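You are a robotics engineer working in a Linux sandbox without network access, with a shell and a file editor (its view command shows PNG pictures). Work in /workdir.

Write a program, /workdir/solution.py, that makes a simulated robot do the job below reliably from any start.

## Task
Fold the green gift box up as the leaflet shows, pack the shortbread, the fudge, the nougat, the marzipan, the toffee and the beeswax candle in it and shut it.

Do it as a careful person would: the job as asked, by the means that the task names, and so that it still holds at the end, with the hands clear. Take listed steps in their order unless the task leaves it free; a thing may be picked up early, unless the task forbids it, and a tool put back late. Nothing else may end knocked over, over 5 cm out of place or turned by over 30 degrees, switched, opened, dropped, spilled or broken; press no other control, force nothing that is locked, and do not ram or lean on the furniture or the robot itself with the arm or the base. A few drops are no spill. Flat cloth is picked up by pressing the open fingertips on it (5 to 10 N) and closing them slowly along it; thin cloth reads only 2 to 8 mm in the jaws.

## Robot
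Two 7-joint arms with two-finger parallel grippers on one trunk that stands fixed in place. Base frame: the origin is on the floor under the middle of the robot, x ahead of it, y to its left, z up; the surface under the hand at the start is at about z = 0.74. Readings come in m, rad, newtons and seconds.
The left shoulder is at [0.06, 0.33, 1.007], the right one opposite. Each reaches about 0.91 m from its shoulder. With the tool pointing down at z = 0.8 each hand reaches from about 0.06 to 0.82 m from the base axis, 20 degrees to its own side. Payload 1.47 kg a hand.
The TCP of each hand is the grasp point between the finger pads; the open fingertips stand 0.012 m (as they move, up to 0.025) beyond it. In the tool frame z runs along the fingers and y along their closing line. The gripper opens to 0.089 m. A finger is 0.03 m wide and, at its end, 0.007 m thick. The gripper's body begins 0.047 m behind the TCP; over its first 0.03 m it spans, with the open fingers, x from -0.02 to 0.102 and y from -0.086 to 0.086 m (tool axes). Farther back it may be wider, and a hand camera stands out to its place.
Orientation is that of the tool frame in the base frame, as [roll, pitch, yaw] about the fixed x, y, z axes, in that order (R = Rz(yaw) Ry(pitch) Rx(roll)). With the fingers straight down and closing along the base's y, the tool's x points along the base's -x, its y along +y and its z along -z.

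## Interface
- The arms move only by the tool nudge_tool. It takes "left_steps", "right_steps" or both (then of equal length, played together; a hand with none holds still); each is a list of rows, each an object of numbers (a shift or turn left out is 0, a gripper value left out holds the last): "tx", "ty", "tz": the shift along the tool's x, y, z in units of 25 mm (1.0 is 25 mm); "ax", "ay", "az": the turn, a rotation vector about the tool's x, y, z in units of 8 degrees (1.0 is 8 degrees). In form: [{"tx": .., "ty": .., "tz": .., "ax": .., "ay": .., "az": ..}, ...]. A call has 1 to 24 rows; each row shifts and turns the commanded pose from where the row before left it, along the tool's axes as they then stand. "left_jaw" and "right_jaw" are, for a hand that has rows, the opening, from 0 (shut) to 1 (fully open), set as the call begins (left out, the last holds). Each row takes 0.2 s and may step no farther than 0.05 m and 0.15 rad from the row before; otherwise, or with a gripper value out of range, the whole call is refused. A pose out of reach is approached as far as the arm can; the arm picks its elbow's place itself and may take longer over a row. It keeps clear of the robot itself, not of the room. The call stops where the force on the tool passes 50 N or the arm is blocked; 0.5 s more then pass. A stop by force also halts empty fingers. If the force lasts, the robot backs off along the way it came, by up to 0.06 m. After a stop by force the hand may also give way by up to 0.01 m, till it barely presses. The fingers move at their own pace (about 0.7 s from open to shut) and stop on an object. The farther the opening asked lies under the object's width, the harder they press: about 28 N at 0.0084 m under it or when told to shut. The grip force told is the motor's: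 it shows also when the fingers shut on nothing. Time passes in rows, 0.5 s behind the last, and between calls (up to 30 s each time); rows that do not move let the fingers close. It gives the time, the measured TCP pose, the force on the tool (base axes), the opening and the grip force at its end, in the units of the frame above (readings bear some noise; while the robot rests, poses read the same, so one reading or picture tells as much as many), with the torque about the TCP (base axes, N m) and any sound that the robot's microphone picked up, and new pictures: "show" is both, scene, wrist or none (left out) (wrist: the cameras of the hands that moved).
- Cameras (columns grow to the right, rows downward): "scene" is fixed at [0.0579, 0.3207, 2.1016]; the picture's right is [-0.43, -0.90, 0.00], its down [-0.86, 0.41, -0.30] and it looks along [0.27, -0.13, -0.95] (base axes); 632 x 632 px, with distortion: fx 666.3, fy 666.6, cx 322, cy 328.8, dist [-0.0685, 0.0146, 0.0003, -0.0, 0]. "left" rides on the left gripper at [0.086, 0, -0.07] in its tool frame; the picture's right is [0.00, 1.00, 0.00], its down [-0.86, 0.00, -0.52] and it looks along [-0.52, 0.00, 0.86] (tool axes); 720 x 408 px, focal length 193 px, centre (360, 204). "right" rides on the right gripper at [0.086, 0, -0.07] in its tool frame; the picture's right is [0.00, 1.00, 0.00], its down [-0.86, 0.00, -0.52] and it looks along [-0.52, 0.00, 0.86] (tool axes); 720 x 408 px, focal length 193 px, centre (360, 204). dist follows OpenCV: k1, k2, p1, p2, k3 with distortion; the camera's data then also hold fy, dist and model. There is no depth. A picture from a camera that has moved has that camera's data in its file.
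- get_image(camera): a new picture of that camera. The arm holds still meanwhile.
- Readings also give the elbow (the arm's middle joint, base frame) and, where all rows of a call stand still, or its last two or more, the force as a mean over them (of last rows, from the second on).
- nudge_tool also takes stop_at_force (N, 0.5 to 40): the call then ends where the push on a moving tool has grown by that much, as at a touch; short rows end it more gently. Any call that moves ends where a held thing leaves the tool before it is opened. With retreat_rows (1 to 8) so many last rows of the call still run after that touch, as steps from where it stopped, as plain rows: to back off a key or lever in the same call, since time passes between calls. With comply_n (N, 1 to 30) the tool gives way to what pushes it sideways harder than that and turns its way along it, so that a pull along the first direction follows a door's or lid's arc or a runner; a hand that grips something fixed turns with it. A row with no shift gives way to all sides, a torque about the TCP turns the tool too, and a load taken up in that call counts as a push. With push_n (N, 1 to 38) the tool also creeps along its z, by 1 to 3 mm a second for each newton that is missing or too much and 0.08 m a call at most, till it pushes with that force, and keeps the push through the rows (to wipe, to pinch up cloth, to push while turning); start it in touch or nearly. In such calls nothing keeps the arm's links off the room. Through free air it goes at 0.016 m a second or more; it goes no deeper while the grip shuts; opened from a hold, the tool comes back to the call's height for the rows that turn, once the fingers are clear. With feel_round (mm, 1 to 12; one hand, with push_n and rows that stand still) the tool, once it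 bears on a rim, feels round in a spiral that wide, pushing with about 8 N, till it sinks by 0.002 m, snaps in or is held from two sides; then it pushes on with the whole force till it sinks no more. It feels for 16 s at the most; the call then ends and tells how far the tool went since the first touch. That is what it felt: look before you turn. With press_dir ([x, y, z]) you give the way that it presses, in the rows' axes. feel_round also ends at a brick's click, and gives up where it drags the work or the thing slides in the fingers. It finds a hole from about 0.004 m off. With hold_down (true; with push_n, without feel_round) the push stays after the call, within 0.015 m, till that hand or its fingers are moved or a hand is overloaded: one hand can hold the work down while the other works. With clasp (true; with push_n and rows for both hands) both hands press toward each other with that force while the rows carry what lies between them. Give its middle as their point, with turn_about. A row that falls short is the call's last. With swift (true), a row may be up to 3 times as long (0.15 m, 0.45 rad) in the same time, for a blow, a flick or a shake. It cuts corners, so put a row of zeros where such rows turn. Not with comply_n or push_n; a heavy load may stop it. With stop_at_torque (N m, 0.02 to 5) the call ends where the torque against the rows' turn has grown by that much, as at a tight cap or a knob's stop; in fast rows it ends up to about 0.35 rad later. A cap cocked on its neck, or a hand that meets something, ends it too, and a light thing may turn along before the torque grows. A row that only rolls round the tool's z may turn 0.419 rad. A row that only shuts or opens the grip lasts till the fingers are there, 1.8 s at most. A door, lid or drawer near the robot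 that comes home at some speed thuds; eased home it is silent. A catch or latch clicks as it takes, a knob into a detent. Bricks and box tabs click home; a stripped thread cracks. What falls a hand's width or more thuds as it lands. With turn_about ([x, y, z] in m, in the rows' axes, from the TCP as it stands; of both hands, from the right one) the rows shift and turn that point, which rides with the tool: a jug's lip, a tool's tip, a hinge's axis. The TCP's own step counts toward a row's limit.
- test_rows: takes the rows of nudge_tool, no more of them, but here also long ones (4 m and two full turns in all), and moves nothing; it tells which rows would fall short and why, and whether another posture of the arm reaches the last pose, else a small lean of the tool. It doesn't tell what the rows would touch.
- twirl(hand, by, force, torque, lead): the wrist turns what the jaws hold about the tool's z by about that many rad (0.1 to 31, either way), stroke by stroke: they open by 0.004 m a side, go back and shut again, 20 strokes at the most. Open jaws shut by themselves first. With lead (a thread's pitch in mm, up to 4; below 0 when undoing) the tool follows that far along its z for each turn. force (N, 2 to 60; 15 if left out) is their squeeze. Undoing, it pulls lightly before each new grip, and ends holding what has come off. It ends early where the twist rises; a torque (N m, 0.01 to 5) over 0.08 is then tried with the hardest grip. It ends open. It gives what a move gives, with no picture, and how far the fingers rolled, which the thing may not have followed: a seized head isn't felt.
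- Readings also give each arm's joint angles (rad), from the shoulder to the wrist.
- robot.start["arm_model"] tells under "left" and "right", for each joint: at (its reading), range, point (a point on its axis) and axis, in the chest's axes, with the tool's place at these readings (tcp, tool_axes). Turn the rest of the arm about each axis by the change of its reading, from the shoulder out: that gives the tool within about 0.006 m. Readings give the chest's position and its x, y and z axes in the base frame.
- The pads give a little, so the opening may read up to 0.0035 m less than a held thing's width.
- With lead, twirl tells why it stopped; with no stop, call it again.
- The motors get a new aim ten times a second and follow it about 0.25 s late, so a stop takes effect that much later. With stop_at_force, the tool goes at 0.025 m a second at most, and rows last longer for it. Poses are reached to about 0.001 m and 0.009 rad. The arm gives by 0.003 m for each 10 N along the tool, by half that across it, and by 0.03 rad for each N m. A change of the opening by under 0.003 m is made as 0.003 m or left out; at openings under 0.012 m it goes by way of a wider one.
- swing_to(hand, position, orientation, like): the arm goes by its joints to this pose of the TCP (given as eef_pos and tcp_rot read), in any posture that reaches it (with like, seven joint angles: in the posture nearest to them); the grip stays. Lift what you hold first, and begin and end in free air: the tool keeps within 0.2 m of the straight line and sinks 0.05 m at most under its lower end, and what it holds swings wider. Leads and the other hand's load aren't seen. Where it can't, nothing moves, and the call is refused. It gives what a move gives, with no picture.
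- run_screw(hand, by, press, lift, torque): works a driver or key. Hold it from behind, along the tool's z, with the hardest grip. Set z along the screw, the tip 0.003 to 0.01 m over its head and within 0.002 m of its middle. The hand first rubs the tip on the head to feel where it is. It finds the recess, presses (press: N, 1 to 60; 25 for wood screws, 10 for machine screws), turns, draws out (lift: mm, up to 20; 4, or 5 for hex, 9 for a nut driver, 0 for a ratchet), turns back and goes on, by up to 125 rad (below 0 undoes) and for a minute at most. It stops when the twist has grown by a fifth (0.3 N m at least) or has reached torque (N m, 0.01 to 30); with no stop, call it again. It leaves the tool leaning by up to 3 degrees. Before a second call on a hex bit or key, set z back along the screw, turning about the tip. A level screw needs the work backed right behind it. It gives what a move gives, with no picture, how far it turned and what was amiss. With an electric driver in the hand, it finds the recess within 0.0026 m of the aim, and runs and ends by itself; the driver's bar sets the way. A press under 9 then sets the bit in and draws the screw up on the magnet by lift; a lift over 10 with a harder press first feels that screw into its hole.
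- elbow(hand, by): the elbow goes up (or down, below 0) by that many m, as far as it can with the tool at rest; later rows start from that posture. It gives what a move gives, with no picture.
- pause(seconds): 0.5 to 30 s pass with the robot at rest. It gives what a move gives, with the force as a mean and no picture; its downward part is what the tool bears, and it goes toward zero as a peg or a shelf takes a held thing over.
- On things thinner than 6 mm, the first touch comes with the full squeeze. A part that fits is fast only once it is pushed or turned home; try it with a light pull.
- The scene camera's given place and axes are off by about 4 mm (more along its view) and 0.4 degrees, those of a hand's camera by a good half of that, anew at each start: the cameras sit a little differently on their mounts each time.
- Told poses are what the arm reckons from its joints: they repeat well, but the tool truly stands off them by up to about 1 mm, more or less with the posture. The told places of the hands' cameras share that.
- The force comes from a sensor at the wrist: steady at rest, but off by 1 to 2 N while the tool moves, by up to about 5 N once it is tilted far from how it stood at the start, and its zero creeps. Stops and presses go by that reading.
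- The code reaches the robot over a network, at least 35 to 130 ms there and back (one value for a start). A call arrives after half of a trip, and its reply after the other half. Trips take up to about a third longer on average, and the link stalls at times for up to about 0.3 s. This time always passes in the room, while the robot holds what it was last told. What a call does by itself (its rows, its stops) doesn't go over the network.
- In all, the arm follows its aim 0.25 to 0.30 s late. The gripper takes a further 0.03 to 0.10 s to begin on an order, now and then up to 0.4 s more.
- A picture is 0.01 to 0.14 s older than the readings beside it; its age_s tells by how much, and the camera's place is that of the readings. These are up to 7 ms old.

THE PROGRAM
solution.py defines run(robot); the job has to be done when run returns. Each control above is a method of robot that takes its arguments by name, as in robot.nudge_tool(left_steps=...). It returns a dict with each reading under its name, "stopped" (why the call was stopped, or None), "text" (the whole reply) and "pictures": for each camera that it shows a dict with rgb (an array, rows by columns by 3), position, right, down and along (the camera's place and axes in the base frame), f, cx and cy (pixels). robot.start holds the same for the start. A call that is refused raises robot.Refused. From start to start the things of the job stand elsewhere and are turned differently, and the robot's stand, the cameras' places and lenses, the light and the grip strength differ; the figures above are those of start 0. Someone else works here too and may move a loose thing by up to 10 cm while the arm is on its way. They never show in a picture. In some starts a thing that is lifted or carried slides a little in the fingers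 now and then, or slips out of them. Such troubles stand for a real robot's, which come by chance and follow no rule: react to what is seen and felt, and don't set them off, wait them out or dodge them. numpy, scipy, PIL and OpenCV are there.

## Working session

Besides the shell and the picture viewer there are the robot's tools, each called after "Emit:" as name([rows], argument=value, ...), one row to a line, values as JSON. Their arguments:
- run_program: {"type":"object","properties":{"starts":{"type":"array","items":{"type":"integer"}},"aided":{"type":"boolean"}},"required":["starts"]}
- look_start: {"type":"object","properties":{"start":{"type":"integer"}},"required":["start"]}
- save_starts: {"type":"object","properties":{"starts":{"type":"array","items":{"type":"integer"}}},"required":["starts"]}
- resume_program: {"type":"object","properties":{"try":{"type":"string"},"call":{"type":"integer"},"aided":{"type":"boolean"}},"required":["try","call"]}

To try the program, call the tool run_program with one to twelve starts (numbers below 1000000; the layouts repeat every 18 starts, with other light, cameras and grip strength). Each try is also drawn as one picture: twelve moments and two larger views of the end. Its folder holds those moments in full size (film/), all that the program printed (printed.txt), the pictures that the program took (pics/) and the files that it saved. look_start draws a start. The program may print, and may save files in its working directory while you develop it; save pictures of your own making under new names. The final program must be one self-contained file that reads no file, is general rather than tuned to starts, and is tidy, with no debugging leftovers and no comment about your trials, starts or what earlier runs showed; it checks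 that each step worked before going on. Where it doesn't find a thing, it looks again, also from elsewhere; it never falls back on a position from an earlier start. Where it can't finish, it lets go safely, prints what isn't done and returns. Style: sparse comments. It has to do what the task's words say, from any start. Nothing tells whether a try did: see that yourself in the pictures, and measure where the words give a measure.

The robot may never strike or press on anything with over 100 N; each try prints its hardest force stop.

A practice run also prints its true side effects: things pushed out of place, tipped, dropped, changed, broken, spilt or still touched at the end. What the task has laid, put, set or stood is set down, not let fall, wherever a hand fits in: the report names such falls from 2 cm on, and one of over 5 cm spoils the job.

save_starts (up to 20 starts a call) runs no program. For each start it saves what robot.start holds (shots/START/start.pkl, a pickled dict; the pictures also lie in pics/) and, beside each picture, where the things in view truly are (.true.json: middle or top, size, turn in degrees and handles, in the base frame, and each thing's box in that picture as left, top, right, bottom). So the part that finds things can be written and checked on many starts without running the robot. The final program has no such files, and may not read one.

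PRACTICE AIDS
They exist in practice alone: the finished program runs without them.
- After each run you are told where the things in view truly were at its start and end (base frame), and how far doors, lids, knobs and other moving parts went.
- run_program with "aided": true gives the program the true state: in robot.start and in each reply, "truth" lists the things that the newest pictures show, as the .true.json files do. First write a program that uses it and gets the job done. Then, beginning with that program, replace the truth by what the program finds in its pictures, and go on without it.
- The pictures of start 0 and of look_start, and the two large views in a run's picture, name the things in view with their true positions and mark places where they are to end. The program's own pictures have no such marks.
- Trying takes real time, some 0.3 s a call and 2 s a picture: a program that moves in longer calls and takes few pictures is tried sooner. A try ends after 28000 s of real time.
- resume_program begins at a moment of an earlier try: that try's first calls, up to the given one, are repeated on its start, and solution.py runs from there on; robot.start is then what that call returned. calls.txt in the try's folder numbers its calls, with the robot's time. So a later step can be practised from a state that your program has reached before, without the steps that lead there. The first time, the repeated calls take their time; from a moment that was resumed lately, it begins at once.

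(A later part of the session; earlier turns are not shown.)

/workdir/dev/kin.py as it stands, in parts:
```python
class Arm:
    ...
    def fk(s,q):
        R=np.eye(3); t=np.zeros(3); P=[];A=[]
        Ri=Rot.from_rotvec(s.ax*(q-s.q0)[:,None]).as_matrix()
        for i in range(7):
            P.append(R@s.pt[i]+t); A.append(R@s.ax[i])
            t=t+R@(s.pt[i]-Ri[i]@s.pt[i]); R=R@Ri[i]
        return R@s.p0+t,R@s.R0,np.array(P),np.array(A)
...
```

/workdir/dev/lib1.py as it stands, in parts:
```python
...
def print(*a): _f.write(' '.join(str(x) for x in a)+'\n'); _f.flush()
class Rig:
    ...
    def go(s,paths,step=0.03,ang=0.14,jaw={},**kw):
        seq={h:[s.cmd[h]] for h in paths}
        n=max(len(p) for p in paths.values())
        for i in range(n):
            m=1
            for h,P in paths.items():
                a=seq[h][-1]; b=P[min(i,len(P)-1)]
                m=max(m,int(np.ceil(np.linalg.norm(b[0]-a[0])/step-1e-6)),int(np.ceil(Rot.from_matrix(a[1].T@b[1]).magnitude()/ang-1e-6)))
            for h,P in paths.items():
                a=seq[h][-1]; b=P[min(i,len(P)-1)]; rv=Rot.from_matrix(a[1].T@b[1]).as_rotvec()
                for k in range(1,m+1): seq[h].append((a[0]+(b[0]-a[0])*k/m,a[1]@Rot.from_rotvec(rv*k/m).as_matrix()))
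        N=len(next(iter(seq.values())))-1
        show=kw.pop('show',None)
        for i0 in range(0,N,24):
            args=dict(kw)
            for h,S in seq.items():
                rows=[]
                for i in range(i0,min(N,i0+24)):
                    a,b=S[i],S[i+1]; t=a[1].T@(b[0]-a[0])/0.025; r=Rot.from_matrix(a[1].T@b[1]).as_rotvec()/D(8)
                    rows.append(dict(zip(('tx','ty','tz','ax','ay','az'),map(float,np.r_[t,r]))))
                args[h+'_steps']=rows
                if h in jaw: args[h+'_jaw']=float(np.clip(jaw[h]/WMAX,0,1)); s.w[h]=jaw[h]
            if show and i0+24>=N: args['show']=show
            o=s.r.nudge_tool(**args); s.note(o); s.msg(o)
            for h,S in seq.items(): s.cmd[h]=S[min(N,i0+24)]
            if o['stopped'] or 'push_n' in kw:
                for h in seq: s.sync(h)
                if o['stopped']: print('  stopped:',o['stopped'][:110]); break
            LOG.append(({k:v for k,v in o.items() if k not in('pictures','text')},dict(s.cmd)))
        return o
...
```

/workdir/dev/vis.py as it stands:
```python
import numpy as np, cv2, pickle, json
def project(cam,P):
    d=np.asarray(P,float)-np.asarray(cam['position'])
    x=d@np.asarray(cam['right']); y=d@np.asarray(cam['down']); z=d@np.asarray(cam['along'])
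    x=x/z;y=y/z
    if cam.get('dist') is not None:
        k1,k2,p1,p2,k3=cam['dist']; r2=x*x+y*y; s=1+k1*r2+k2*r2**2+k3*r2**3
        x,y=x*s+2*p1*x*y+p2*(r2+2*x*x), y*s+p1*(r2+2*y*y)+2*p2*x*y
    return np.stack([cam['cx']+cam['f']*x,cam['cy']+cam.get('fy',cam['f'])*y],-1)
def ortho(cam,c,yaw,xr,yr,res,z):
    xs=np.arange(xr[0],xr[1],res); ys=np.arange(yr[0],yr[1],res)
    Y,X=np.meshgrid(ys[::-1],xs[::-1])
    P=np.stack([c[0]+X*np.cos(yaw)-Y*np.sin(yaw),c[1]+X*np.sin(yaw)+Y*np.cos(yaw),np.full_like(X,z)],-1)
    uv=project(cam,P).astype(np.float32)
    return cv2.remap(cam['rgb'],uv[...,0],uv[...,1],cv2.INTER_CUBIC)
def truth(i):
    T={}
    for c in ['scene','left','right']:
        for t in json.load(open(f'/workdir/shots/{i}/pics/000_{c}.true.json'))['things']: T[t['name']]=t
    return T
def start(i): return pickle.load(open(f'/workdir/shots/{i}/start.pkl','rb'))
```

Emit:
run_program(starts=[10,17,7,3], aided=true)

```text
start 10: the program ran to its end; ended at 74 s after 28 calls; force stops 0; side effects: gift box is still touched; gift box left side is still touched; picture: runs/015_start10/film.png
truly, at the start (base frame, m): green gift box middle [0.367, 0.178, 0.741], turned -4.0 degrees; shortbread middle [0.367, -0.261, 0.75], turned 132.0 degrees; green gift box inside top [0.368, 0.18, 0.743], turned -4.0 degrees; fudge middle [0.27, -0.115, 0.75], turned 99.0 degrees; nougat middle [0.416, -0.073, 0.75], turned -156.0 degrees; marzipan middle [0.339, -0.072, 0.749], turned -76.0 degrees; toffee middle [0.464, -0.201, 0.749], turned 78.0 degrees; beeswax candle middle [0.246, -0.261, 0.75], turned -135.0 degrees; green gift box right side middle [0.488, 0.169, 0.741], turned to 0.0 degrees (shut 90.0, open 0.0); green gift box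 right front ear middle [0.48, 0.067, 0.741], turned to -0.0 degrees (shut 90.0, open 0.0); green gift box front wall middle [0.36, 0.077, 0.741], turned to -0.0 degrees (shut 90.0, open 0.0); green gift box wall top middle [0.358, 0.05, 0.741], turned to -0.0 degrees (shut 90.0, open 0.0); green gift box inner wall middle [0.357, 0.023, 0.741], turned to 0.0 degrees (shut 90.0, open 0.0); gift box leaflet middle [0.658, 0.259, 0.873], turned -86.0 degrees; green gift box right back ear middle [0.495, 0.269, 0.741], turned to 0.0 degrees (shut 90.0, open 0.0); orange flat plug middle [0.412, -0.351, 0.745], turned -91.0 degrees
truly, at the end (base frame, m): green gift box middle [0.368, 0.178, 0.743], turned -4.0 degrees; shortbread middle [0.367, -0.261, 0.75], turned 132.0 degrees; green gift box inside top [0.369, 0.18, 0.745], turned -4.0 degrees; fudge middle [0.27, -0.115, 0.75], turned 99.0 degrees; nougat middle [0.416, -0.073, 0.75], turned -156.0 degrees; marzipan middle [0.339, -0.072, 0.749], turned -76.0 degrees; toffee middle [0.464, -0.201, 0.749], turned 78.0 degrees; beeswax candle middle [0.246, -0.261, 0.75], turned -135.0 degrees; green gift box left side middle [0.266, 0.186, 0.768], turned to 73.2 degrees (shut 90.0, open 0.0); green gift box right side middle [0.489, 0.169, 0.742], turned to 1.1 degrees (shut 90.0, open 0.0); green gift box left front ear middle [0.244, 0.089, 0.764], turned to -30.5 degrees (shut 90.0, open 0.0); green gift box right back ear middle [0.496, 0.269, 0.742], turned to 0.0 degrees (shut 90.0, open 0.0); green gift box back wall middle [0.376, 0.279, 0.743], turned to 0.3 degrees (shut 90.0, open 0.0); green gift box left back ear middle [0.259, 0.282, 0.764], turned to -33.2 degrees (shut 90.0, open 0.0); green gift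 box right front ear middle [0.481, 0.067, 0.742], turned to 0.0 degrees (shut 90.0, open 0.0); green gift box front wall middle [0.361, 0.078, 0.743], turned to 0.1 degrees (shut 90.0, open 0.0)
truly, parts that move: green gift box right side turns from 90 (shut) to 0 (open) degrees: 0 at the start, 0 to 1.1 on the way, 1.1 at the end; green gift box right front ear turns from 90 (shut) to 0 (open) degrees: -0 at the start, -0 to -0 on the way, 0 at the end; green gift box front wall turns from 90 (shut) to 0 (open) degrees: -0 at the start, -0 to 0.1 on the way, 0.1 at the end; green gift box wall top turns from 90 (shut) to 0 (open) degrees: -0 at the start, -0 to -0 on the way, -0 at the end; green gift box inner wall turns from 90 (shut) to 0 (open) degrees: 0 at the start, 0 to 0 on the way, 0 at the end; green gift box right back ear turns from 90 (shut) to 0 (open) degrees: 0 at the start, 0 to 0 on the way, 0 at the end; green gift box back wall turns from 90 (shut) to 0 (open) degrees: -0 at the start, -0 to 0.3 on the way, 0.3 at the end; green gift box right lid wing turns from 90 (shut) to 0 (open) degrees: 0 at the start, 0 to 0 on the way, 0 at the end

start 17: the program ran to its end; ended at 74 s after 28 calls; force stops 0; side effects: gift box is still touched; gift box left side is still touched; picture: runs/015_start17/film.png
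truly, at the start (base frame, m): green gift box middle [0.4, 0.229, 0.741], turned 2.0 degrees; shortbread middle [0.398, -0.234, 0.75], turned 108.0 degrees; green gift box inside top [0.4, 0.23, 0.743], turned 2.0 degrees; fudge middle [0.319, -0.107, 0.75], turned -61.0 degrees; nougat middle [0.514, -0.124, 0.75], turned 62.0 degrees; marzipan middle [0.348, -0.012, 0.749], turned 172.0 degrees; toffee middle [0.322, -0.212, 0.749], turned 161.0 degrees; beeswax candle middle [0.395, -0.095, 0.75], turned 140.0 degrees; green gift box front wall middle [0.404, 0.128, 0.741], turned to -0.0 degrees (shut 90.0, open 0.0); green gift box wall top middle [0.405, 0.101, 0.741], turned to -0.0 degrees (shut 90.0, open 0.0); green gift box inner wall middle [0.406, 0.074, 0.741], turned to -0.0 degrees (shut 90.0, open 0.0); green gift box right front ear middle [0.525, 0.131, 0.741], turned to -0.0 degrees (shut 90.0, open 0.0); green gift box right side middle [0.521, 0.233, 0.741], turned to 0.0 degrees (shut 90.0, open 0.0); green gift box left front ear middle [0.284, 0.122, 0.741], turned to -0.0 degrees (shut 90.0, open 0.0); orange flat plug middle [0.433, -0.292, 0.745], turned -89.0 degrees; green gift box left side middle [0.28, 0.224, 0.741], turned to -0.0 degrees (shut 90.0, open 0.0)
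truly, at the end (base frame, m): green gift box middle [0.401, 0.23, 0.743], turned 2.0 degrees; shortbread middle [0.398, -0.234, 0.75], turned 108.0 degrees; green gift box inside top [0.401, 0.231, 0.745], turned 2.0 degrees; fudge middle [0.319, -0.107, 0.75], turned -61.0 degrees; nougat middle [0.514, -0.124, 0.75], turned 62.0 degrees; marzipan middle [0.348, -0.012, 0.749], turned 172.0 degrees; toffee middle [0.322, -0.212, 0.749], turned 161.0 degrees; beeswax candle middle [0.395, -0.095, 0.75], turned 140.0 degrees; green gift box left side middle [0.298, 0.227, 0.769], turned to 73.7 degrees (shut 90.0, open 0.0); green gift box right side middle [0.522, 0.233, 0.742], turned to 1.2 degrees (shut 90.0, open 0.0); green gift box left front ear middle [0.286, 0.129, 0.764], turned to -33.2 degrees (shut 90.0, open 0.0); green gift box right back ear middle [0.519, 0.333, 0.742], turned to 0.0 degrees (shut 90.0, open 0.0); green gift box back wall middle [0.398, 0.33, 0.744], turned to 0.3 degrees (shut 90.0, open 0.0); green gift box left back ear middle [0.281, 0.321, 0.764], turned to -36.0 degrees (shut 90.0, open 0.0); green gift box right front ear middle [0.525, 0.131, 0.742], turned to 0.0 degrees (shut 90.0, open 0.0); green gift box front wall middle [0.404, 0.129, 0.743], turned to 0.0 degrees (shut 90.0, open 0.0)
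truly, parts that move: green gift box front wall turns from 90 (shut) to 0 (open) degrees: -0 at the start, -0 to -0 on the way, 0 at the end; green gift box wall top turns from 90 (shut) to 0 (open) degrees: -0 at the start, -0 to -0 on the way, -0 at the end; green gift box inner wall turns from 90 (shut) to 0 (open) degrees: -0 at the start, -0 to -0 on the way, -0 at the end; green gift box right front ear turns from 90 (shut) to 0 (open) degrees: -0 at the start, -0 to -0 on the way, 0 at the end; green gift box right side turns from 90 (shut) to 0 (open) degrees: 0 at the start, 0 to 1.2 on the way, 1.2 at the end; green gift box left front ear turns from 90 (shut) to 0 (open) degrees: -0 at the start, -75.1 to -0 on the way, -33.2 at the end; green gift box left side turns from 90 (shut) to 0 (open) degrees: -0 at the start, -0 to 159.9 on the way, 73.7 at the end; green gift box right back ear turns from 90 (shut) to 0 (open) degrees: 0 at the start, 0 to 0 on the way, 0 at the end

start 7: the program ran to its end; ended at 75 s after 28 calls; force stops 0; side effects: gift box is still touched; gift box left side is still touched; picture: runs/015_start7/film.png
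truly, at the start (base frame, m): green gift box middle [0.354, 0.166, 0.741], turned -2.0 degrees; shortbread middle [0.314, -0.097, 0.75], turned -147.0 degrees; green gift box inside top [0.354, 0.167, 0.743], turned -2.0 degrees; fudge middle [0.464, -0.114, 0.75], turned -67.0 degrees; nougat middle [0.28, -0.19, 0.75], turned -99.0 degrees; marzipan middle [0.386, -0.088, 0.749], turned 73.0 degrees; toffee middle [0.544, -0.119, 0.749], turned 79.0 degrees; beeswax candle middle [0.385, -0.18, 0.75], turned -57.0 degrees; green gift box right side middle [0.474, 0.162, 0.741], turned to 0.0 degrees (shut 90.0, open 0.0); green gift box right front ear middle [0.471, 0.06, 0.741], turned to -0.0 degrees (shut 90.0, open 0.0); green gift box front wall middle [0.351, 0.065, 0.741], turned to -0.0 degrees (shut 90.0, open 0.0); green gift box right back ear middle [0.477, 0.262, 0.741], turned to 0.0 degrees (shut 90.0, open 0.0); green gift box wall top middle [0.35, 0.038, 0.741], turned to -0.0 degrees (shut 90.0, open 0.0); orange flat plug middle [0.457, -0.288, 0.745], turned -86.0 degrees; green gift box back wall middle [0.356, 0.266, 0.741], turned to -0.0 degrees (shut 90.0, open 0.0); orange charging lead middle [0.359, -0.317, 0.742]
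truly, at the end (base frame, m): green gift box middle [0.355, 0.165, 0.743], turned -1.0 degrees; shortbread middle [0.314, -0.097, 0.75], turned -147.0 degrees; green gift box inside top [0.355, 0.167, 0.745], turned -1.0 degrees; fudge middle [0.464, -0.114, 0.75], turned -67.0 degrees; nougat middle [0.28, -0.19, 0.75], turned -99.0 degrees; marzipan middle [0.386, -0.088, 0.749], turned 73.0 degrees; toffee middle [0.544, -0.119, 0.749], turned 79.0 degrees; beeswax candle middle [0.385, -0.18, 0.75], turned -57.0 degrees; green gift box left side middle [0.253, 0.167, 0.768], turned to 74.3 degrees (shut 90.0, open 0.0); green gift box right side middle [0.476, 0.162, 0.742], turned to 1.0 degrees (shut 90.0, open 0.0); green gift box left front ear middle [0.234, 0.071, 0.764], turned to -36.0 degrees (shut 90.0, open 0.0); green gift box right back ear middle [0.478, 0.263, 0.742], turned to 0.0 degrees (shut 90.0, open 0.0); green gift box back wall middle [0.357, 0.266, 0.743], turned to 0.3 degrees (shut 90.0, open 0.0); green gift box left back ear middle [0.24, 0.263, 0.764], turned to -34.3 degrees (shut 90.0, open 0.0); green gift box right front ear middle [0.474, 0.06, 0.742], turned to 0.0 degrees (shut 90.0, open 0.0); green gift box front wall middle [0.353, 0.064, 0.743], turned to 0.0 degrees (shut 90.0, open 0.0)
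truly, parts that move: green gift box right side turns from 90 (shut) to 0 (open) degrees: 0 at the start, 0 to 1 on the way, 1 at the end; green gift box right front ear turns from 90 (shut) to 0 (open) degrees: -0 at the start, -0 to -0 on the way, 0 at the end; green gift box front wall turns from 90 (shut) to 0 (open) degrees: -0 at the start, -0 to -0 on the way, 0 at the end; green gift box right back ear turns from 90 (shut) to 0 (open) degrees: 0 at the start, 0 to 0 on the way, 0 at the end; green gift box wall top turns from 90 (shut) to 0 (open) degrees: -0 at the start, -0 to -0 on the way, -0 at the end; green gift box back wall turns from 90 (shut) to 0 (open) degrees: -0 at the start, -0 to 0.3 on the way, 0.3 at the end; green gift box right lid wing turns from 90 (shut) to 0 (open) degrees: 0 at the start, 0 to 0 on the way, 0 at the end; green gift box inner wall turns from 90 (shut) to 0 (open) degrees: -0 at the start, -0 to -0 on the way, -0 at the end

start 3: the program ran to its end; ended at 75 s after 28 calls; force stops 0; side effects: gift box is still touched; gift box left side is still touched; picture: runs/015_start3/film.png
truly, at the start (base frame, m): green gift box middle [0.421, 0.12, 0.741], turned 6.0 degrees; shortbread middle [0.309, -0.157, 0.75], turned 174.0 degrees; green gift box inside top [0.421, 0.122, 0.743], turned 6.0 degrees; fudge middle [0.313, -0.075, 0.75], turned -84.0 degrees; nougat middle [0.259, -0.07, 0.75], turned -96.0 degrees; marzipan middle [0.376, -0.163, 0.749], turned 100.0 degrees; toffee middle [0.414, -0.238, 0.749], turned -97.0 degrees; beeswax candle middle [0.287, -0.229, 0.75], turned 101.0 degrees; orange flat plug middle [0.403, -0.343, 0.745], turned -95.0 degrees; brushroll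 leaflet middle [0.652, -0.2, 0.873], turned 85.0 degrees; orange round plug middle [0.4, -0.389, 0.746], turned -95.0 degrees; orange charging lead middle [0.303, -0.358, 0.742]; green gift box left side middle [0.301, 0.108, 0.741], turned to -0.0 degrees (shut 90.0, open 0.0); green gift box front wall middle [0.431, 0.02, 0.741], turned to -0.0 degrees (shut 90.0, open 0.0); green gift box left front ear middle [0.311, 0.006, 0.741], turned to -0.0 degrees (shut 90.0, open 0.0); green gift box inner wall middle [0.437, -0.034, 0.741], turned to -0.0 degrees (shut 90.0, open 0.0)
truly, at the end (base frame, m): green gift box middle [0.421, 0.12, 0.744], turned 5.0 degrees; shortbread middle [0.309, -0.157, 0.75], turned 174.0 degrees; green gift box inside top [0.421, 0.122, 0.745], turned 5.0 degrees; fudge middle [0.313, -0.075, 0.75], turned -84.0 degrees; nougat middle [0.259, -0.07, 0.75], turned -96.0 degrees; marzipan middle [0.376, -0.163, 0.749], turned 100.0 degrees; toffee middle [0.414, -0.238, 0.749], turned -97.0 degrees; beeswax candle middle [0.287, -0.229, 0.75], turned 101.0 degrees; green gift box left side middle [0.319, 0.111, 0.769], turned to 73.6 degrees (shut 90.0, open 0.0); green gift box right side middle [0.542, 0.131, 0.742], turned to 1.3 degrees (shut 90.0, open 0.0); green gift box left front ear middle [0.312, 0.013, 0.765], turned to -34.5 degrees (shut 90.0, open 0.0); green gift box right back ear middle [0.532, 0.231, 0.742], turned to 0.0 degrees (shut 90.0, open 0.0); green gift box back wall middle [0.412, 0.221, 0.744], turned to 0.4 degrees (shut 90.0, open 0.0); green gift box left back ear middle [0.295, 0.204, 0.765], turned to -37.7 degrees (shut 90.0, open 0.0); green gift box right front ear middle [0.551, 0.029, 0.742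], turned to 0.5 degrees (shut 90.0, open 0.0); green gift box front wall middle [0.431, 0.02, 0.744], turned to 0.1 degrees (shut 90.0, open 0.0)
truly, parts that move: green gift box left side turns from 90 (shut) to 0 (open) degrees: -0 at the start, -0 to 160.6 on the way, 73.6 at the end; green gift box front wall turns from 90 (shut) to 0 (open) degrees: -0 at the start, -0 to 0.1 on the way, 0.1 at the end; green gift box left front ear turns from 90 (shut) to 0 (open) degrees: -0 at the start, -77.4 to -0 on the way, -34.5 at the end; green gift box inner wall turns from 90 (shut) to 0 (open) degrees: -0 at the start, -0 to -0 on the way, -0 at the end; green gift box right side turns from 90 (shut) to 0 (open) degrees: 0 at the start, 0 to 1.3 on the way, 1.3 at the end; green gift box right back ear turns from 90 (shut) to 0 (open) degrees: 0 at the start, 0 to 0 on the way, 0 at the end; green gift box back wall turns from 90 (shut) to 0 (open) degrees: -0 at the start, -0 to 0.4 on the way, 0.4 at the end; green gift box right front ear turns from 90 (shut) to 0 (open) degrees: -0 at the start, -0 to 0.5 on the way, 0.5 at the end
```

```bash
cd /workdir; for d in $(ls -d runs/015*); do echo == $d; cat $d/log.txt | cut -c1-150 | grep -v swung; done
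```

```text
== runs/015_start10
hold t=14.5 l p=[73.4 10.6  7.7] e=[ 7.   0.6 15.7] F=[-2.5  2.  33.7] {}
floor t=16.6 r p=[-149.6  -14.9    0.5] e=[-0.1  0.1  0.8] F=[-0.  -1.2  2.5] {}
in t=17.6 r p=[-144.9  -15.5    0.4] e=[-1.3 -0.4  0.7] F=[-1.6 -0.1  2.5] {}
in t=19.2 r p=[-141.4  -16.     0.1] e=[0. 0. 0.] F=[-11.1  -1.2  -0.2] {}
a22 t=21.4 r p=[-137.8  -16.9   14.6] e=[0. 0. 0.] F=[-12.   -2.5  -1. ] {'ls': 17.7}
a44 t=23.0 r p=[-125.6  -16.6   33.5] e=[0. 0. 0.] F=[-10.4  -3.7   4.2] {'ls': 44.8}
a66 t=24.6 r p=[-111.2  -16.1   43.7] e=[0. 0. 0.] F=[-8.6 -5.9  8.8] {'ls': 65.9}
a88 t=26.3 r p=[-92.7 -14.9  42.4] e=[0. 0. 0.] F=[-3.2 -0.8  2.2] {'ls': 92.7}
up t=28.4 r p=[-101.3  -15.2   67.5] e=[0. 0. 0.] F=[-0.1 -0.3  0. ] {'ls': 46.2}
behind t=30.3 r p=[-145.5  -15.    21.7] e=[ 0.9 -0.1 -0.2] F=[ 0.1 -0.4 -0.3] {'ls': 46.2}
100 t=32.7 r p=[-94.3 -15.   31.4] e=[-1.5  0.   0.1] F=[-3.9 -0.5  0.4] {'ls': 93.8}
rel t=35.3 r p=[-145.5  -14.6   21.4] e=[ 0.9  0.3 -0.5] F=[-0.2 -0.3  0.1] {'ls': 48.2}
100 t=37.8 r p=[-94.7 -14.9  31.3] e=[-1.9  0.1 -0. ] F=[-4.1  0.4  0.1] {'ls': 92.3}
held t=53.4 r p=[-94.3 -15.2  31.3] e=[-1.5 -0.2 -0. ] F=[-3.7  0.1  0.1] {'ls': 92.8}
rel after hold t=56.0 r p=[-145.9  -14.7   21.6] e=[ 0.5  0.2 -0.3] F=[ 0.1 -0.5  0.1] {'ls': 53.5}
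140 t=59.2 r p=[-74.3 -14.7  23.7] e=[0.3 0.2 1.7] F=[-2.9 -2.2  3.9] {'ls': 134.2}
155 t=60.2 r p=[-71.7 -14.5  21.4] e=[-1.5  0.5  5.7] F=[-7.1 -6.6 13. ] {'ls': 139.8, 'lfe': -8.8, 'lbe': -8.8}
168 t=61.8 r p=[-73.4 -14.3  14.8] e=[-5.6  0.7  5.5] F=[-12.   -7.8  14.4] {'ls': 147.2, 'lfe': -28.1, 'lbe': -28.1}
178 t=62.8 r p=[-74.8 -14.3  11. ] e=[-7.9  0.8  6.8] F=[-15.3  -9.2  15.9] {'ls': 150.3, 'lfe': -39.9, 'lbe': -39.8}
press t=63.9 r p=[-75.  -12.8   4. ] e=[-8.2  2.3  5.8] F=[-14.5  -5.2  12.6] {'ls': 159.1, 'lfe': -71.8, 'lbe': -71.8}
100 t=66.1 r p=[-91.8 -14.9  30.7] e=[ 0.8  0.1 -0.5] F=[-0.7 -0.6 -0.2] {'ls': 98.0, 'lfe': -33.7, 'lbe': -33.7}
rel after flat t=68.7 r p=[-138.6  -13.2   25.2] e=[7.5 1.5 3.4] F=[9.3 2.  4.6] {'ls': 73.6, 'rs': 1.1, 'lfe': -31.2, 'lbe': -33.9}
later t=74.3 r p=[-139.1  -13.3   25.2] e=[7.1 1.4 3.4] F=[8.1 1.3 4.9] {'ls': 73.2, 'rs': 1.1, 'lfe': -30.5, 'lbe': -33.2}
([0.369, 0.178, 0.743], -4.0, 1)
== runs/015_start17
hold t=14.9 l p=[72.9 10.3  7.7] e=[ 6.5  0.2 15.7] F=[-3.3  0.9 33.1] {}
floor t=17.1 r p=[-149.4  -14.6    0.4] e=[0.  0.2 0.9] F=[0.1 0.3 1.5] {}
in t=18.1 r p=[-144.5  -15.2    0.5] e=[-1.  -0.3  0.9] F=[-1.6 -0.3  2.5] {}
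in t=19.7 r p=[-142.2  -15.     0.2] e=[0. 0. 0.] F=[-11.8  -1.5   1. ] {}
a22 t=21.3 r p=[-138.6  -15.6   14.2] e=[0. 0. 0.] F=[-12.4  -2.1  -0.9] {'ls': 17.0}
a44 t=23.0 r p=[-126.5  -15.1   33.5] e=[0. 0. 0.] F=[-10.8  -3.3   4.7] {'ls': 44.3}
a66 t=24.6 r p=[-110.2  -15.1   44.9] e=[0. 0. 0.] F=[-7.9 -4.2  8.4] {'ls': 68.2}
a88 t=26.2 r p=[-94.4 -15.1  42.7] e=[0. 0. 0.] F=[-3.4  0.1  1.6] {'ls': 91.1}
up t=28.2 r p=[-102.9  -15.9   66.7] e=[0. 0. 0.] F=[-0.2 -0.1 -0.2] {'ls': 44.8}
behind t=30.1 r p=[-145.3  -14.7   21.5] e=[ 1.   0.3 -0.4] F=[ 0.1 -0.  -0.4] {'ls': 44.8}
100 t=32.5 r p=[-94.  -14.1  32. ] e=[-1.3  0.9  0.8] F=[-4.6 -0.3  0.7] {'ls': 94.4}
rel t=35.1 r p=[-145.3  -15.1   21.7] e=[ 1.  -0.1 -0.2] F=[-0.3 -0.2 -0.1] {'ls': 47.6}
100 t=37.5 r p=[-94.1 -14.3  31.4] e=[-1.4  0.7  0.1] F=[-4.5 -0.9  1.3] {'ls': 94.6}
held t=53.1 r p=[-93.7 -14.2  31.3] e=[-1.   0.8  0.1] F=[-3.9 -0.4  0.8] {'ls': 95.2}
rel after hold t=55.8 r p=[-145.3  -14.5   21.4] e=[ 0.9  0.5 -0.5] F=[-0.2 -0.3  0.1] {'ls': 55.3}
140 t=59.0 r p=[-74.8 -14.2  23.6] e=[-0.3  0.8  1.7] F=[-3.3 -1.2  3.1] {'ls': 133.9}
155 t=60.0 r p=[-72.3 -14.   21.6] e=[-2.3  1.   6. ] F=[-8.3 -5.8 10.2] {'ls': 139.4, 'lfe': -8.2, 'lbe': -8.1}
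168 t=61.0 r p=[-70.3 -13.7  19.3] e=[-2.6  1.3 10. ] F=[-10.1  -9.   17.5] {'ls': 145.1, 'lfe': -22.1, 'lbe': -22.1}
178 t=62.1 r p=[-71.2 -13.8  14.9] e=[-4.3  1.2 10.7] F=[-14.  -11.4  19.4] {'ls': 150.4, 'lfe': -39.5, 'lbe': -39.5}
press t=63.6 r p=[-74.1 -11.8   5.5] e=[-7.3  3.2  7.3] F=[-14.5  -6.4  13.2] {'ls': 159.9, 'lfe': -75.1, 'lbe': -75.0}
100 t=65.9 r p=[-91.  -14.7  31. ] e=[ 1.6  0.2 -0.2] F=[-0.3 -0.6 -0.2] {'ls': 100.4, 'lfe': -36.6, 'lbe': -36.7}
rel after flat t=68.5 r p=[-138.3  -11.7   26.9] e=[7.6 3.  5.1] F=[7.8 2.9 4.9] {'ls': 73.9, 'rs': 1.2, 'lfe': -34.0, 'lbe': -36.7}
later t=74.1 r p=[-138.7  -11.5   26.9] e=[7.2 3.2 5.1] F=[7.1 2.7 4.8] {'ls': 73.7, 'rs': 1.2, 'lfe': -33.2, 'lbe': -36.0}
([0.401, 0.23, 0.743], 2.0, 1)
== runs/015_start3
hold t=14.6 l p=[73.2  9.8  7.9] e=[ 6.8 -0.2 15.9] F=[-2.6  3.2 29.6] {}
floor t=17.4 r p=[-148.5  -14.7    0.4] e=[1.  0.2 0.8] F=[-0.6 -0.7  2.5] {}
in t=18.4 r p=[-144.2  -14.8    0.2] e=[-0.6  0.1  0.5] F=[-3.1 -0.8  3.6] {}
in t=20.0 r p=[-142.9  -15.1   -0. ] e=[0. 0. 0.] F=[-11.9  -0.9   1.4] {}
a22 t=21.7 r p=[-139.4  -16.6   14.2] e=[0. 0. 0.] F=[-11.9  -2.1  -0.9] {'ls': 16.9}
a44 t=23.3 r p=[-127.6  -16.4   33.2] e=[0. 0. 0.] F=[-10.9  -2.9   4.4] {'ls': 44.2}
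a66 t=24.9 r p=[-112.3  -16.2   44.3] e=[0. 0. 0.] F=[-7.9 -4.3  7.7] {'ls': 66.8}
a88 t=26.6 r p=[-96.1 -14.6  42.8] e=[0. 0. 0.] F=[-3.4 -0.5  2. ] {'ls': 89.9}
up t=28.6 r p=[-103.9  -15.    67.3] e=[0. 0. 0.] F=[-0.2 -0.1  0.2] {'ls': 44.7}
behind t=30.4 r p=[-146.6  -15.4   22.3] e=[-0.  -0.4  0.3] F=[-0.4 -0.2  0.4] {'ls': 44.7}
100 t=32.9 r p=[-94.  -15.3  31.3] e=[-1.1 -0.3 -0. ] F=[-4.5 -0.2  1. ] {'ls': 96.2}
rel t=35.6 r p=[-146.6  -15.4   21.9] e=[-0.  -0.4 -0.1] F=[-0.2 -0.3  0.5] {'ls': 47.7}
100 t=38.1 r p=[-94.3 -15.2  31.2] e=[-1.4 -0.2 -0.1] F=[-4.5  0.2  1. ] {'ls': 95.6}
held t=53.7 r p=[-93.9 -15.3  31.2] e=[-1.  -0.3 -0.1] F=[-4.1  0.   0.7] {'ls': 96.4}
rel after hold t=56.3 r p=[-146.2  -14.8   22.1] e=[0.3 0.2 0.1] F=[-0.7 -0.3  0.4] {'ls': 56.1}
140 t=59.5 r p=[-76.  -15.4  23.3] e=[-1.3 -0.4  1.2] F=[-4.9 -1.7  3.1] {'ls': 134.4}
155 t=60.6 r p=[-72.9 -15.4  20.8] e=[-2.5 -0.3  5.1] F=[-10.2  -5.7  12.5] {'ls': 140.7, 'lfe': -10.8, 'lbe': -10.7}
168 t=61.6 r p=[-70.7 -15.5  18.3] e=[-2.8 -0.5  8.9] F=[-12.7  -9.1  19.6] {'ls': 146.6, 'lfe': -26.1, 'lbe': -26.0}
178 t=62.6 r p=[-69.9 -15.5  14.3] e=[-2.7 -0.4 10. ] F=[-13.3  -9.5  20.8] {'ls': 154.4, 'lfe': -53.3, 'lbe': -53.3}
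press t=64.2 r p=[-75.6 -14.8   4.8] e=[-8.5  0.5  6.5] F=[-20.2  -8.9  18.2] {'ls': 160.6, 'lfe': -77.4, 'lbe': -77.4}
100 t=66.4 r p=[-92.  -15.5  31. ] e=[ 0.8 -0.6 -0.3] F=[-1.1 -0.1 -0.1] {'ls': 99.7, 'lfe': -38.3, 'lbe': -38.3}
rel after flat t=69.0 r p=[-139.2  -13.1   26.9] e=[7.  1.6 5. ] F=[7.8 1.1 4.7] {'ls': 73.7, 'rs': 1.3, 'lfe': -35.2, 'lbe': -38.4}
later t=74.7 r p=[-139.9  -13.1   26.8] e=[6.3 1.6 4.9] F=[6.9 0.6 4.9] {'ls': 73.6, 'rs': 1.3, 'lfe': -34.5, 'lbe': -37.7}
([0.421, 0.12, 0.744], 5.0, 1)
== runs/015_start7
hold t=14.7 l p=[72.9  9.8  8.1] e=[ 6.5 -0.1 16. ] F=[-4.8  1.4 35.4] {}
floor t=16.9 r p=[-150.4  -15.    -0.2] e=[-0.8  0.   0.2] F=[-0.1 -0.   0.1] {}
in t=18.0 r p=[-144.3  -15.4   -0.4] e=[-0.7 -0.4  0. ] F=[-0.5  0.5  0.7] {}
in t=19.6 r p=[-141.8  -15.9   -0.5] e=[0. 0. 0.] F=[-11.4  -1.9  -0.3] {'ls': 0.6}
a22 t=21.3 r p=[-138.1  -16.5   15.2] e=[0. 0. 0.] F=[-11.9  -1.6  -0.5] {'ls': 19.8}
a44 t=22.9 r p=[-126.6  -16.3   32.5] e=[0. 0. 0.] F=[-10.9  -3.1   5.1] {'ls': 44.9}
a66 t=24.6 r p=[-110.2  -15.8   43.7] e=[0. 0. 0.] F=[-6.8 -3.9  8.1] {'ls': 70.7}
a88 t=26.3 r p=[-92.9 -14.5  32.5] e=[0. 0. 0.] F=[-4.2 -0.6  3.5] {'ls': 93.6}
up t=28.3 r p=[-100.3  -15.3   55.9] e=[0. 0. 0.] F=[0.3 0.1 0.1] {'ls': 47.4}
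behind t=30.4 r p=[-146.1  -15.8   22.3] e=[ 0.4 -0.7  0.3] F=[ 0.  -0.2  0.3] {'ls': 47.4}
100 t=32.8 r p=[-94.4 -15.5  31.4] e=[-1.5 -0.4  0.1] F=[-4.4 -0.8  0.3] {'ls': 94.8}
rel t=35.5 r p=[-145.9  -15.3   21.7] e=[ 0.6 -0.2 -0.3] F=[ 0.3 -0.2  0.1] {'ls': 49.4}
100 t=38.0 r p=[-94.3 -15.5  31.4] e=[-1.4 -0.4  0.1] F=[-4.2 -0.6  0. ] {'ls': 95.1}
held t=53.6 r p=[-93.7 -15.7  31.4] e=[-0.9 -0.5  0.1] F=[-3.7 -0.7  0.3] {'ls': 95.7}
rel after hold t=56.2 r p=[-146.2  -16.    21.7] e=[ 0.3 -0.9 -0.3] F=[-0.   0.1 -0.3] {'ls': 55.7}
140 t=59.5 r p=[-75.1 -15.3  23.4] e=[-0.4 -0.1  1.4] F=[-3.7 -2.6  4.3] {'ls': 134.4}
155 t=60.5 r p=[-72.5 -15.3  21.3] e=[-2.2 -0.1  5.6] F=[-7.8 -5.5 12.2] {'ls': 140.0, 'lfe': -9.3, 'lbe': -9.3}
168 t=61.6 r p=[-72.  -15.4  17.5] e=[-4.1 -0.2  8.1] F=[-11.8  -9.   18.2] {'ls': 146.3, 'lfe': -25.1, 'lbe': -25.0}
178 t=63.2 r p=[-71.9 -15.2  10.3] e=[-4.9  0.1  6. ] F=[-11.1  -7.4  14.7] {'ls': 158.7, 'lfe': -69.4, 'lbe': -69.4}
press t=64.3 r p=[-75.2 -13.3   4.6] e=[-8.1  1.9  6.3] F=[-14.4  -4.7  13.6] {'ls': 160.0, 'lfe': -75.6, 'lbe': -75.6}
100 t=66.7 r p=[-91.8 -15.4  30.8] e=[ 1.  -0.3 -0.5] F=[-0.9 -0.5  0.1] {'ls': 99.7, 'lfe': -36.2, 'lbe': -36.2}
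rel after flat t=69.3 r p=[-138.   -15.1   25.8] e=[ 8.2 -0.3  4. ] F=[ 9.8 -1.7  7.8] {'ls': 74.4, 'rs': 1.0, 'lfe': -36.2, 'lbe': -35.8}
later t=74.9 r p=[-138.6  -15.7   25.7] e=[ 7.5 -0.8  3.9] F=[ 8.8 -2.7  8.3] {'ls': 74.3, 'rs': 1.0, 'lfe': -36.0, 'lbe': -34.3}
([0.355, 0.165, 0.743], -1.0, 1)
```

```bash
cd /workdir && cat > dev/t2.py <<'EOF'
import sys; sys.path.insert(0,'dev')
from vis import *
outs=[]
for i,c in ((17,'scene'),(17,'left')):
    s=start(i); b=truth(i)['green gift box']
    o=ortho(s['pictures'][c],b['centre'],np.radians(b['yaw']),(-0.16,0.16),(-0.2,0.33),0.0004,0.743)
    o=o.copy()
    for u in np.arange(-0.16,0.161,0.02):
        y=int((0.16-u)/0.0004); cv2.line(o,(0,y),(8,y),(255,255,0)); cv2.putText(o,str(int(round(u*1000))),(10,y+4),0,0.35,(255,255,0))
    for v in np.arange(-0.2,0.33,0.02):
        x=int((0.33-v)/0.0004); cv2.line(o,(x,0),(x,8),(255,255,0)); cv2.putText(o,str(int(round(v*1000))),(x-10,20),0,0.35,(255,255,0))
    outs.append(o)
cv2.imwrite('pics/o.png',np.vstack(outs)[...,::-1])
EOF
python3 dev/t2.py
```

```text
(no output)
```

View /workdir/pics/o.png

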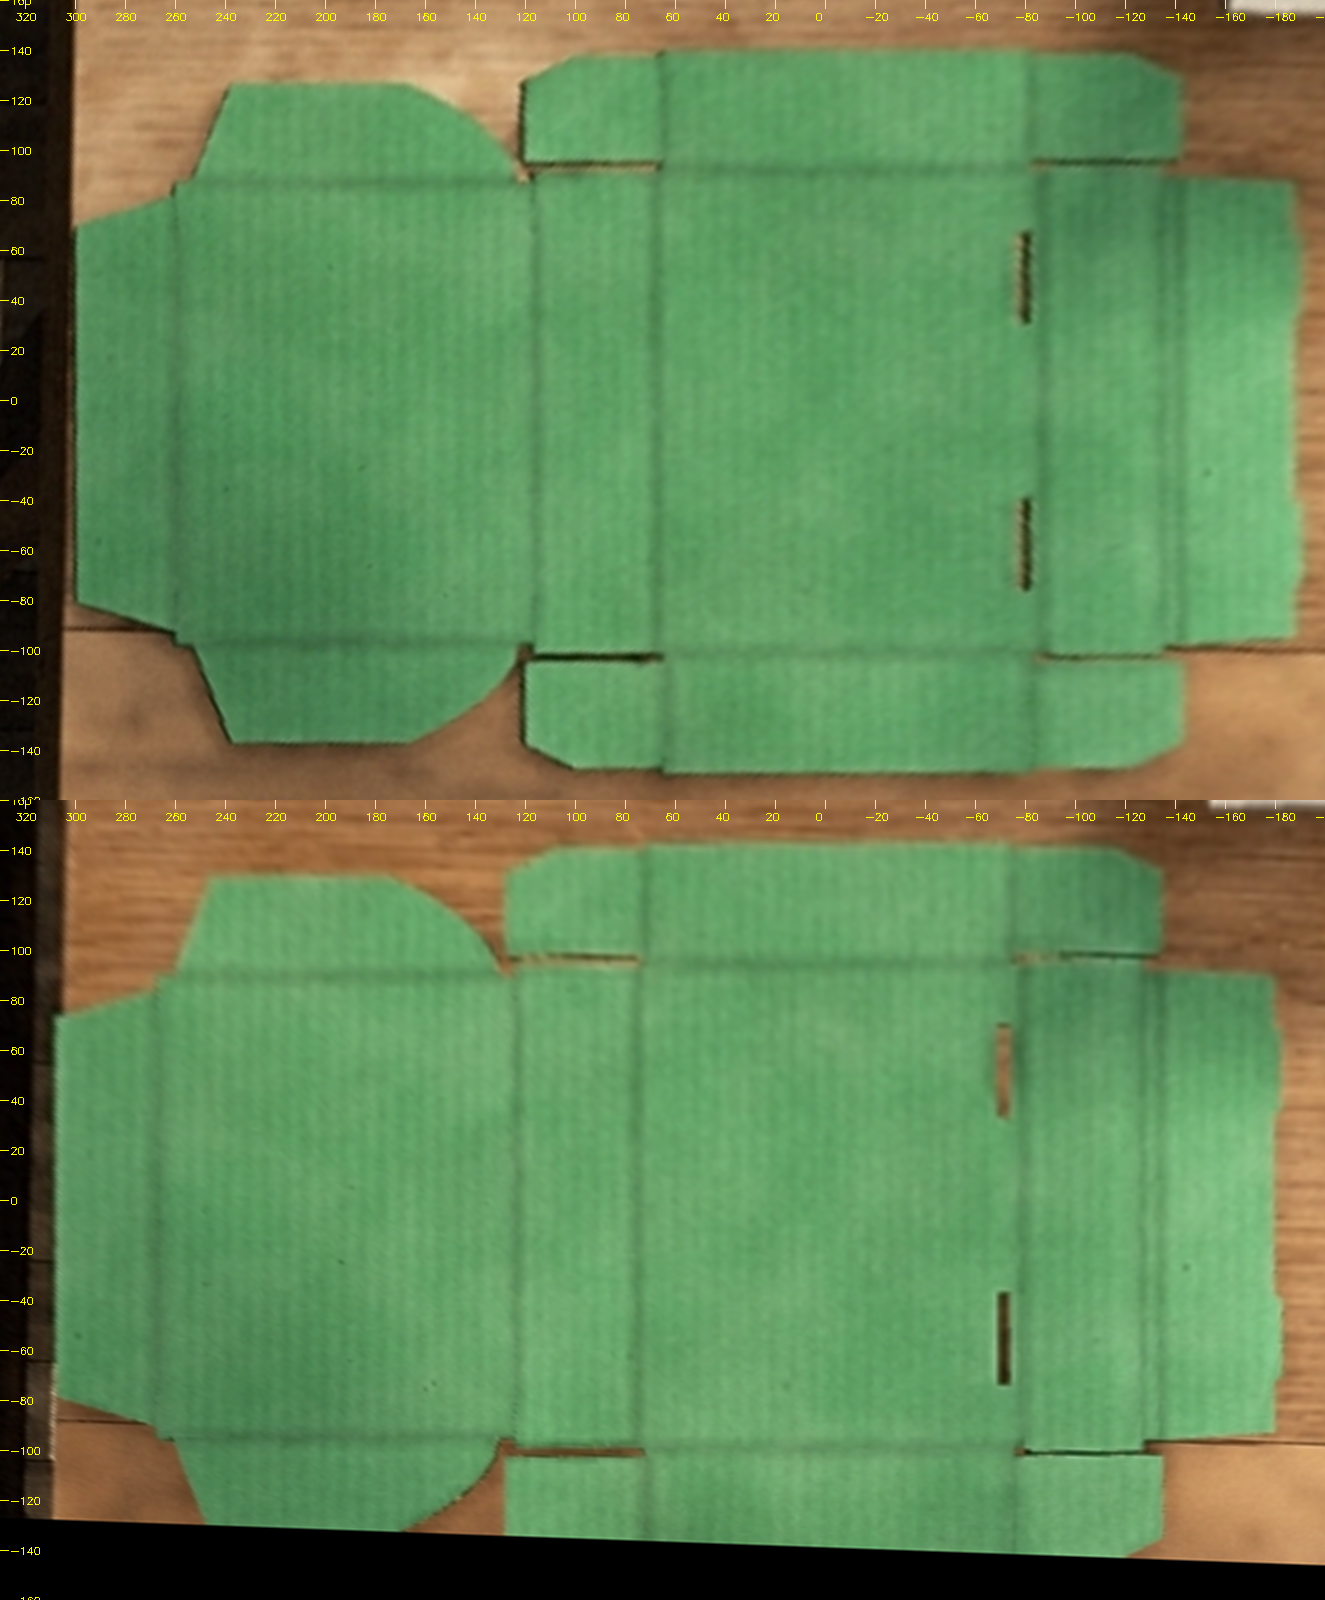

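```bash
cd /workdir && cat > dev/fitc.py <<'EOF'
import sys,pickle,glob,numpy as np
from scipy.spatial.transform import Rotation as Rot
from scipy.optimize import nnls
exec(open('dev/kin.py').read())
np.set_printoptions(precision=4,suppress=True,linewidth=200)
A=[];b=[];rec=[]
for f in sorted(glob.glob('runs/01[45]*/log.pkl')):
    k=int(f.split('start')[1].split('/')[0]); st=pickle.load(open(f'shots/{k}/start.pkl','rb'))
    for h in('left','right'):
        if h=='right' and ('015' in f or k==4): continue
        arm=Arm(st,h)
        for o,cmd in pickle.load(open(f,'rb')):
            F=np.array(o[h+'_ft_force']); T=np.array(o[h+'_torque'])
            if np.linalg.norm(F)<5: continue
            p,R,P,Ax=arm.fk(np.array(o[h+'_joint angles']))
            J=np.vstack([np.cross(Ax,p-P).T,Ax.T]); tau=J.T@np.r_[F,T]
            Rm=Rot.from_euler('xyz',o[h+'_tcp_rot']).as_matrix()
            e=np.r_[np.array(o[h+'_eef_pos'])-cmd[h][0],0.2*Rot.from_matrix(Rm@cmd[h][1].T).as_rotvec()]
            J[3:]*=0.2
            A.append(J*tau); b.append(e); rec.append((k,h,F))
A=np.array(A); b=np.array(b)
x,_=nnls(A.reshape(-1,7),b.ravel()); print('stiffness Nm/rad',1/x,x)
r=b-A@x; print('rms mm',1000*r.std(0),'signal',1000*b.std(0))
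st=pickle.load(open('shots/17/start.pkl','rb')); print(np.array(st['arm_model']['left']['range']).T)
arm=Arm(st,'left'); p,R,P,Ax=arm.fk(arm.q0); print(arm.q0); print(P); print(Ax); print(p); print(np.linalg.norm(np.diff(np.vstack([P,p]),axis=0),axis=1))
EOF
python3 dev/fitc.py
```

```text
stiffness Nm/rad [     inf 367.9754 414.941       inf      inf 145.8192  40.8745] [0.     0.0027 0.0024 0.     0.     0.0069 0.0245]
rms mm [1.0169 1.3798 1.2501 1.0708 1.0113 0.4321] signal [6.0745 0.6145 5.3692 0.4773 3.0062 0.8226]
[[-3.0543 -2.0246 -3.0543 -0.0524 -3.0543 -1.6581 -3.0543]
 [ 3.0543  2.0595  3.0543  3.1591  3.0543  3.1067  3.0543]]
[ 0.8206 -0.1764 -0.3269  2.0757 -0.0606  1.234  -2.6241]
[[0.0601 0.3301 1.0071]
 [0.0601 0.3301 1.0071]
 [0.025  0.3677 1.2955]
 [0.0707 0.3434 1.3043]
 [0.376  0.1746 1.264 ]
 [0.376  0.1746 1.264 ]
 [0.442  0.137  1.167 ]]
[[ 0.      0.     -1.    ]
 [ 0.7316  0.6817  0.    ]
 [ 0.1197 -0.1284 -0.9845]
 [ 0.4774  0.8769 -0.0564]
 [-0.8197  0.4676  0.3307]
 [ 0.4957  0.8685  0.0007]
 [-0.0002 -0.0008  1.    ]]
[0.4421 0.1371 1.0172]
[0.     0.293  0.0525 0.3512 0.     0.1232 0.1498]/workdir/dev/fitc.py:22: RuntimeWarning: divide by zero encountered in divide
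  x,_=nnls(A.reshape(-1,7),b.ravel()); print('stiffness Nm/rad',1/x,x)
```

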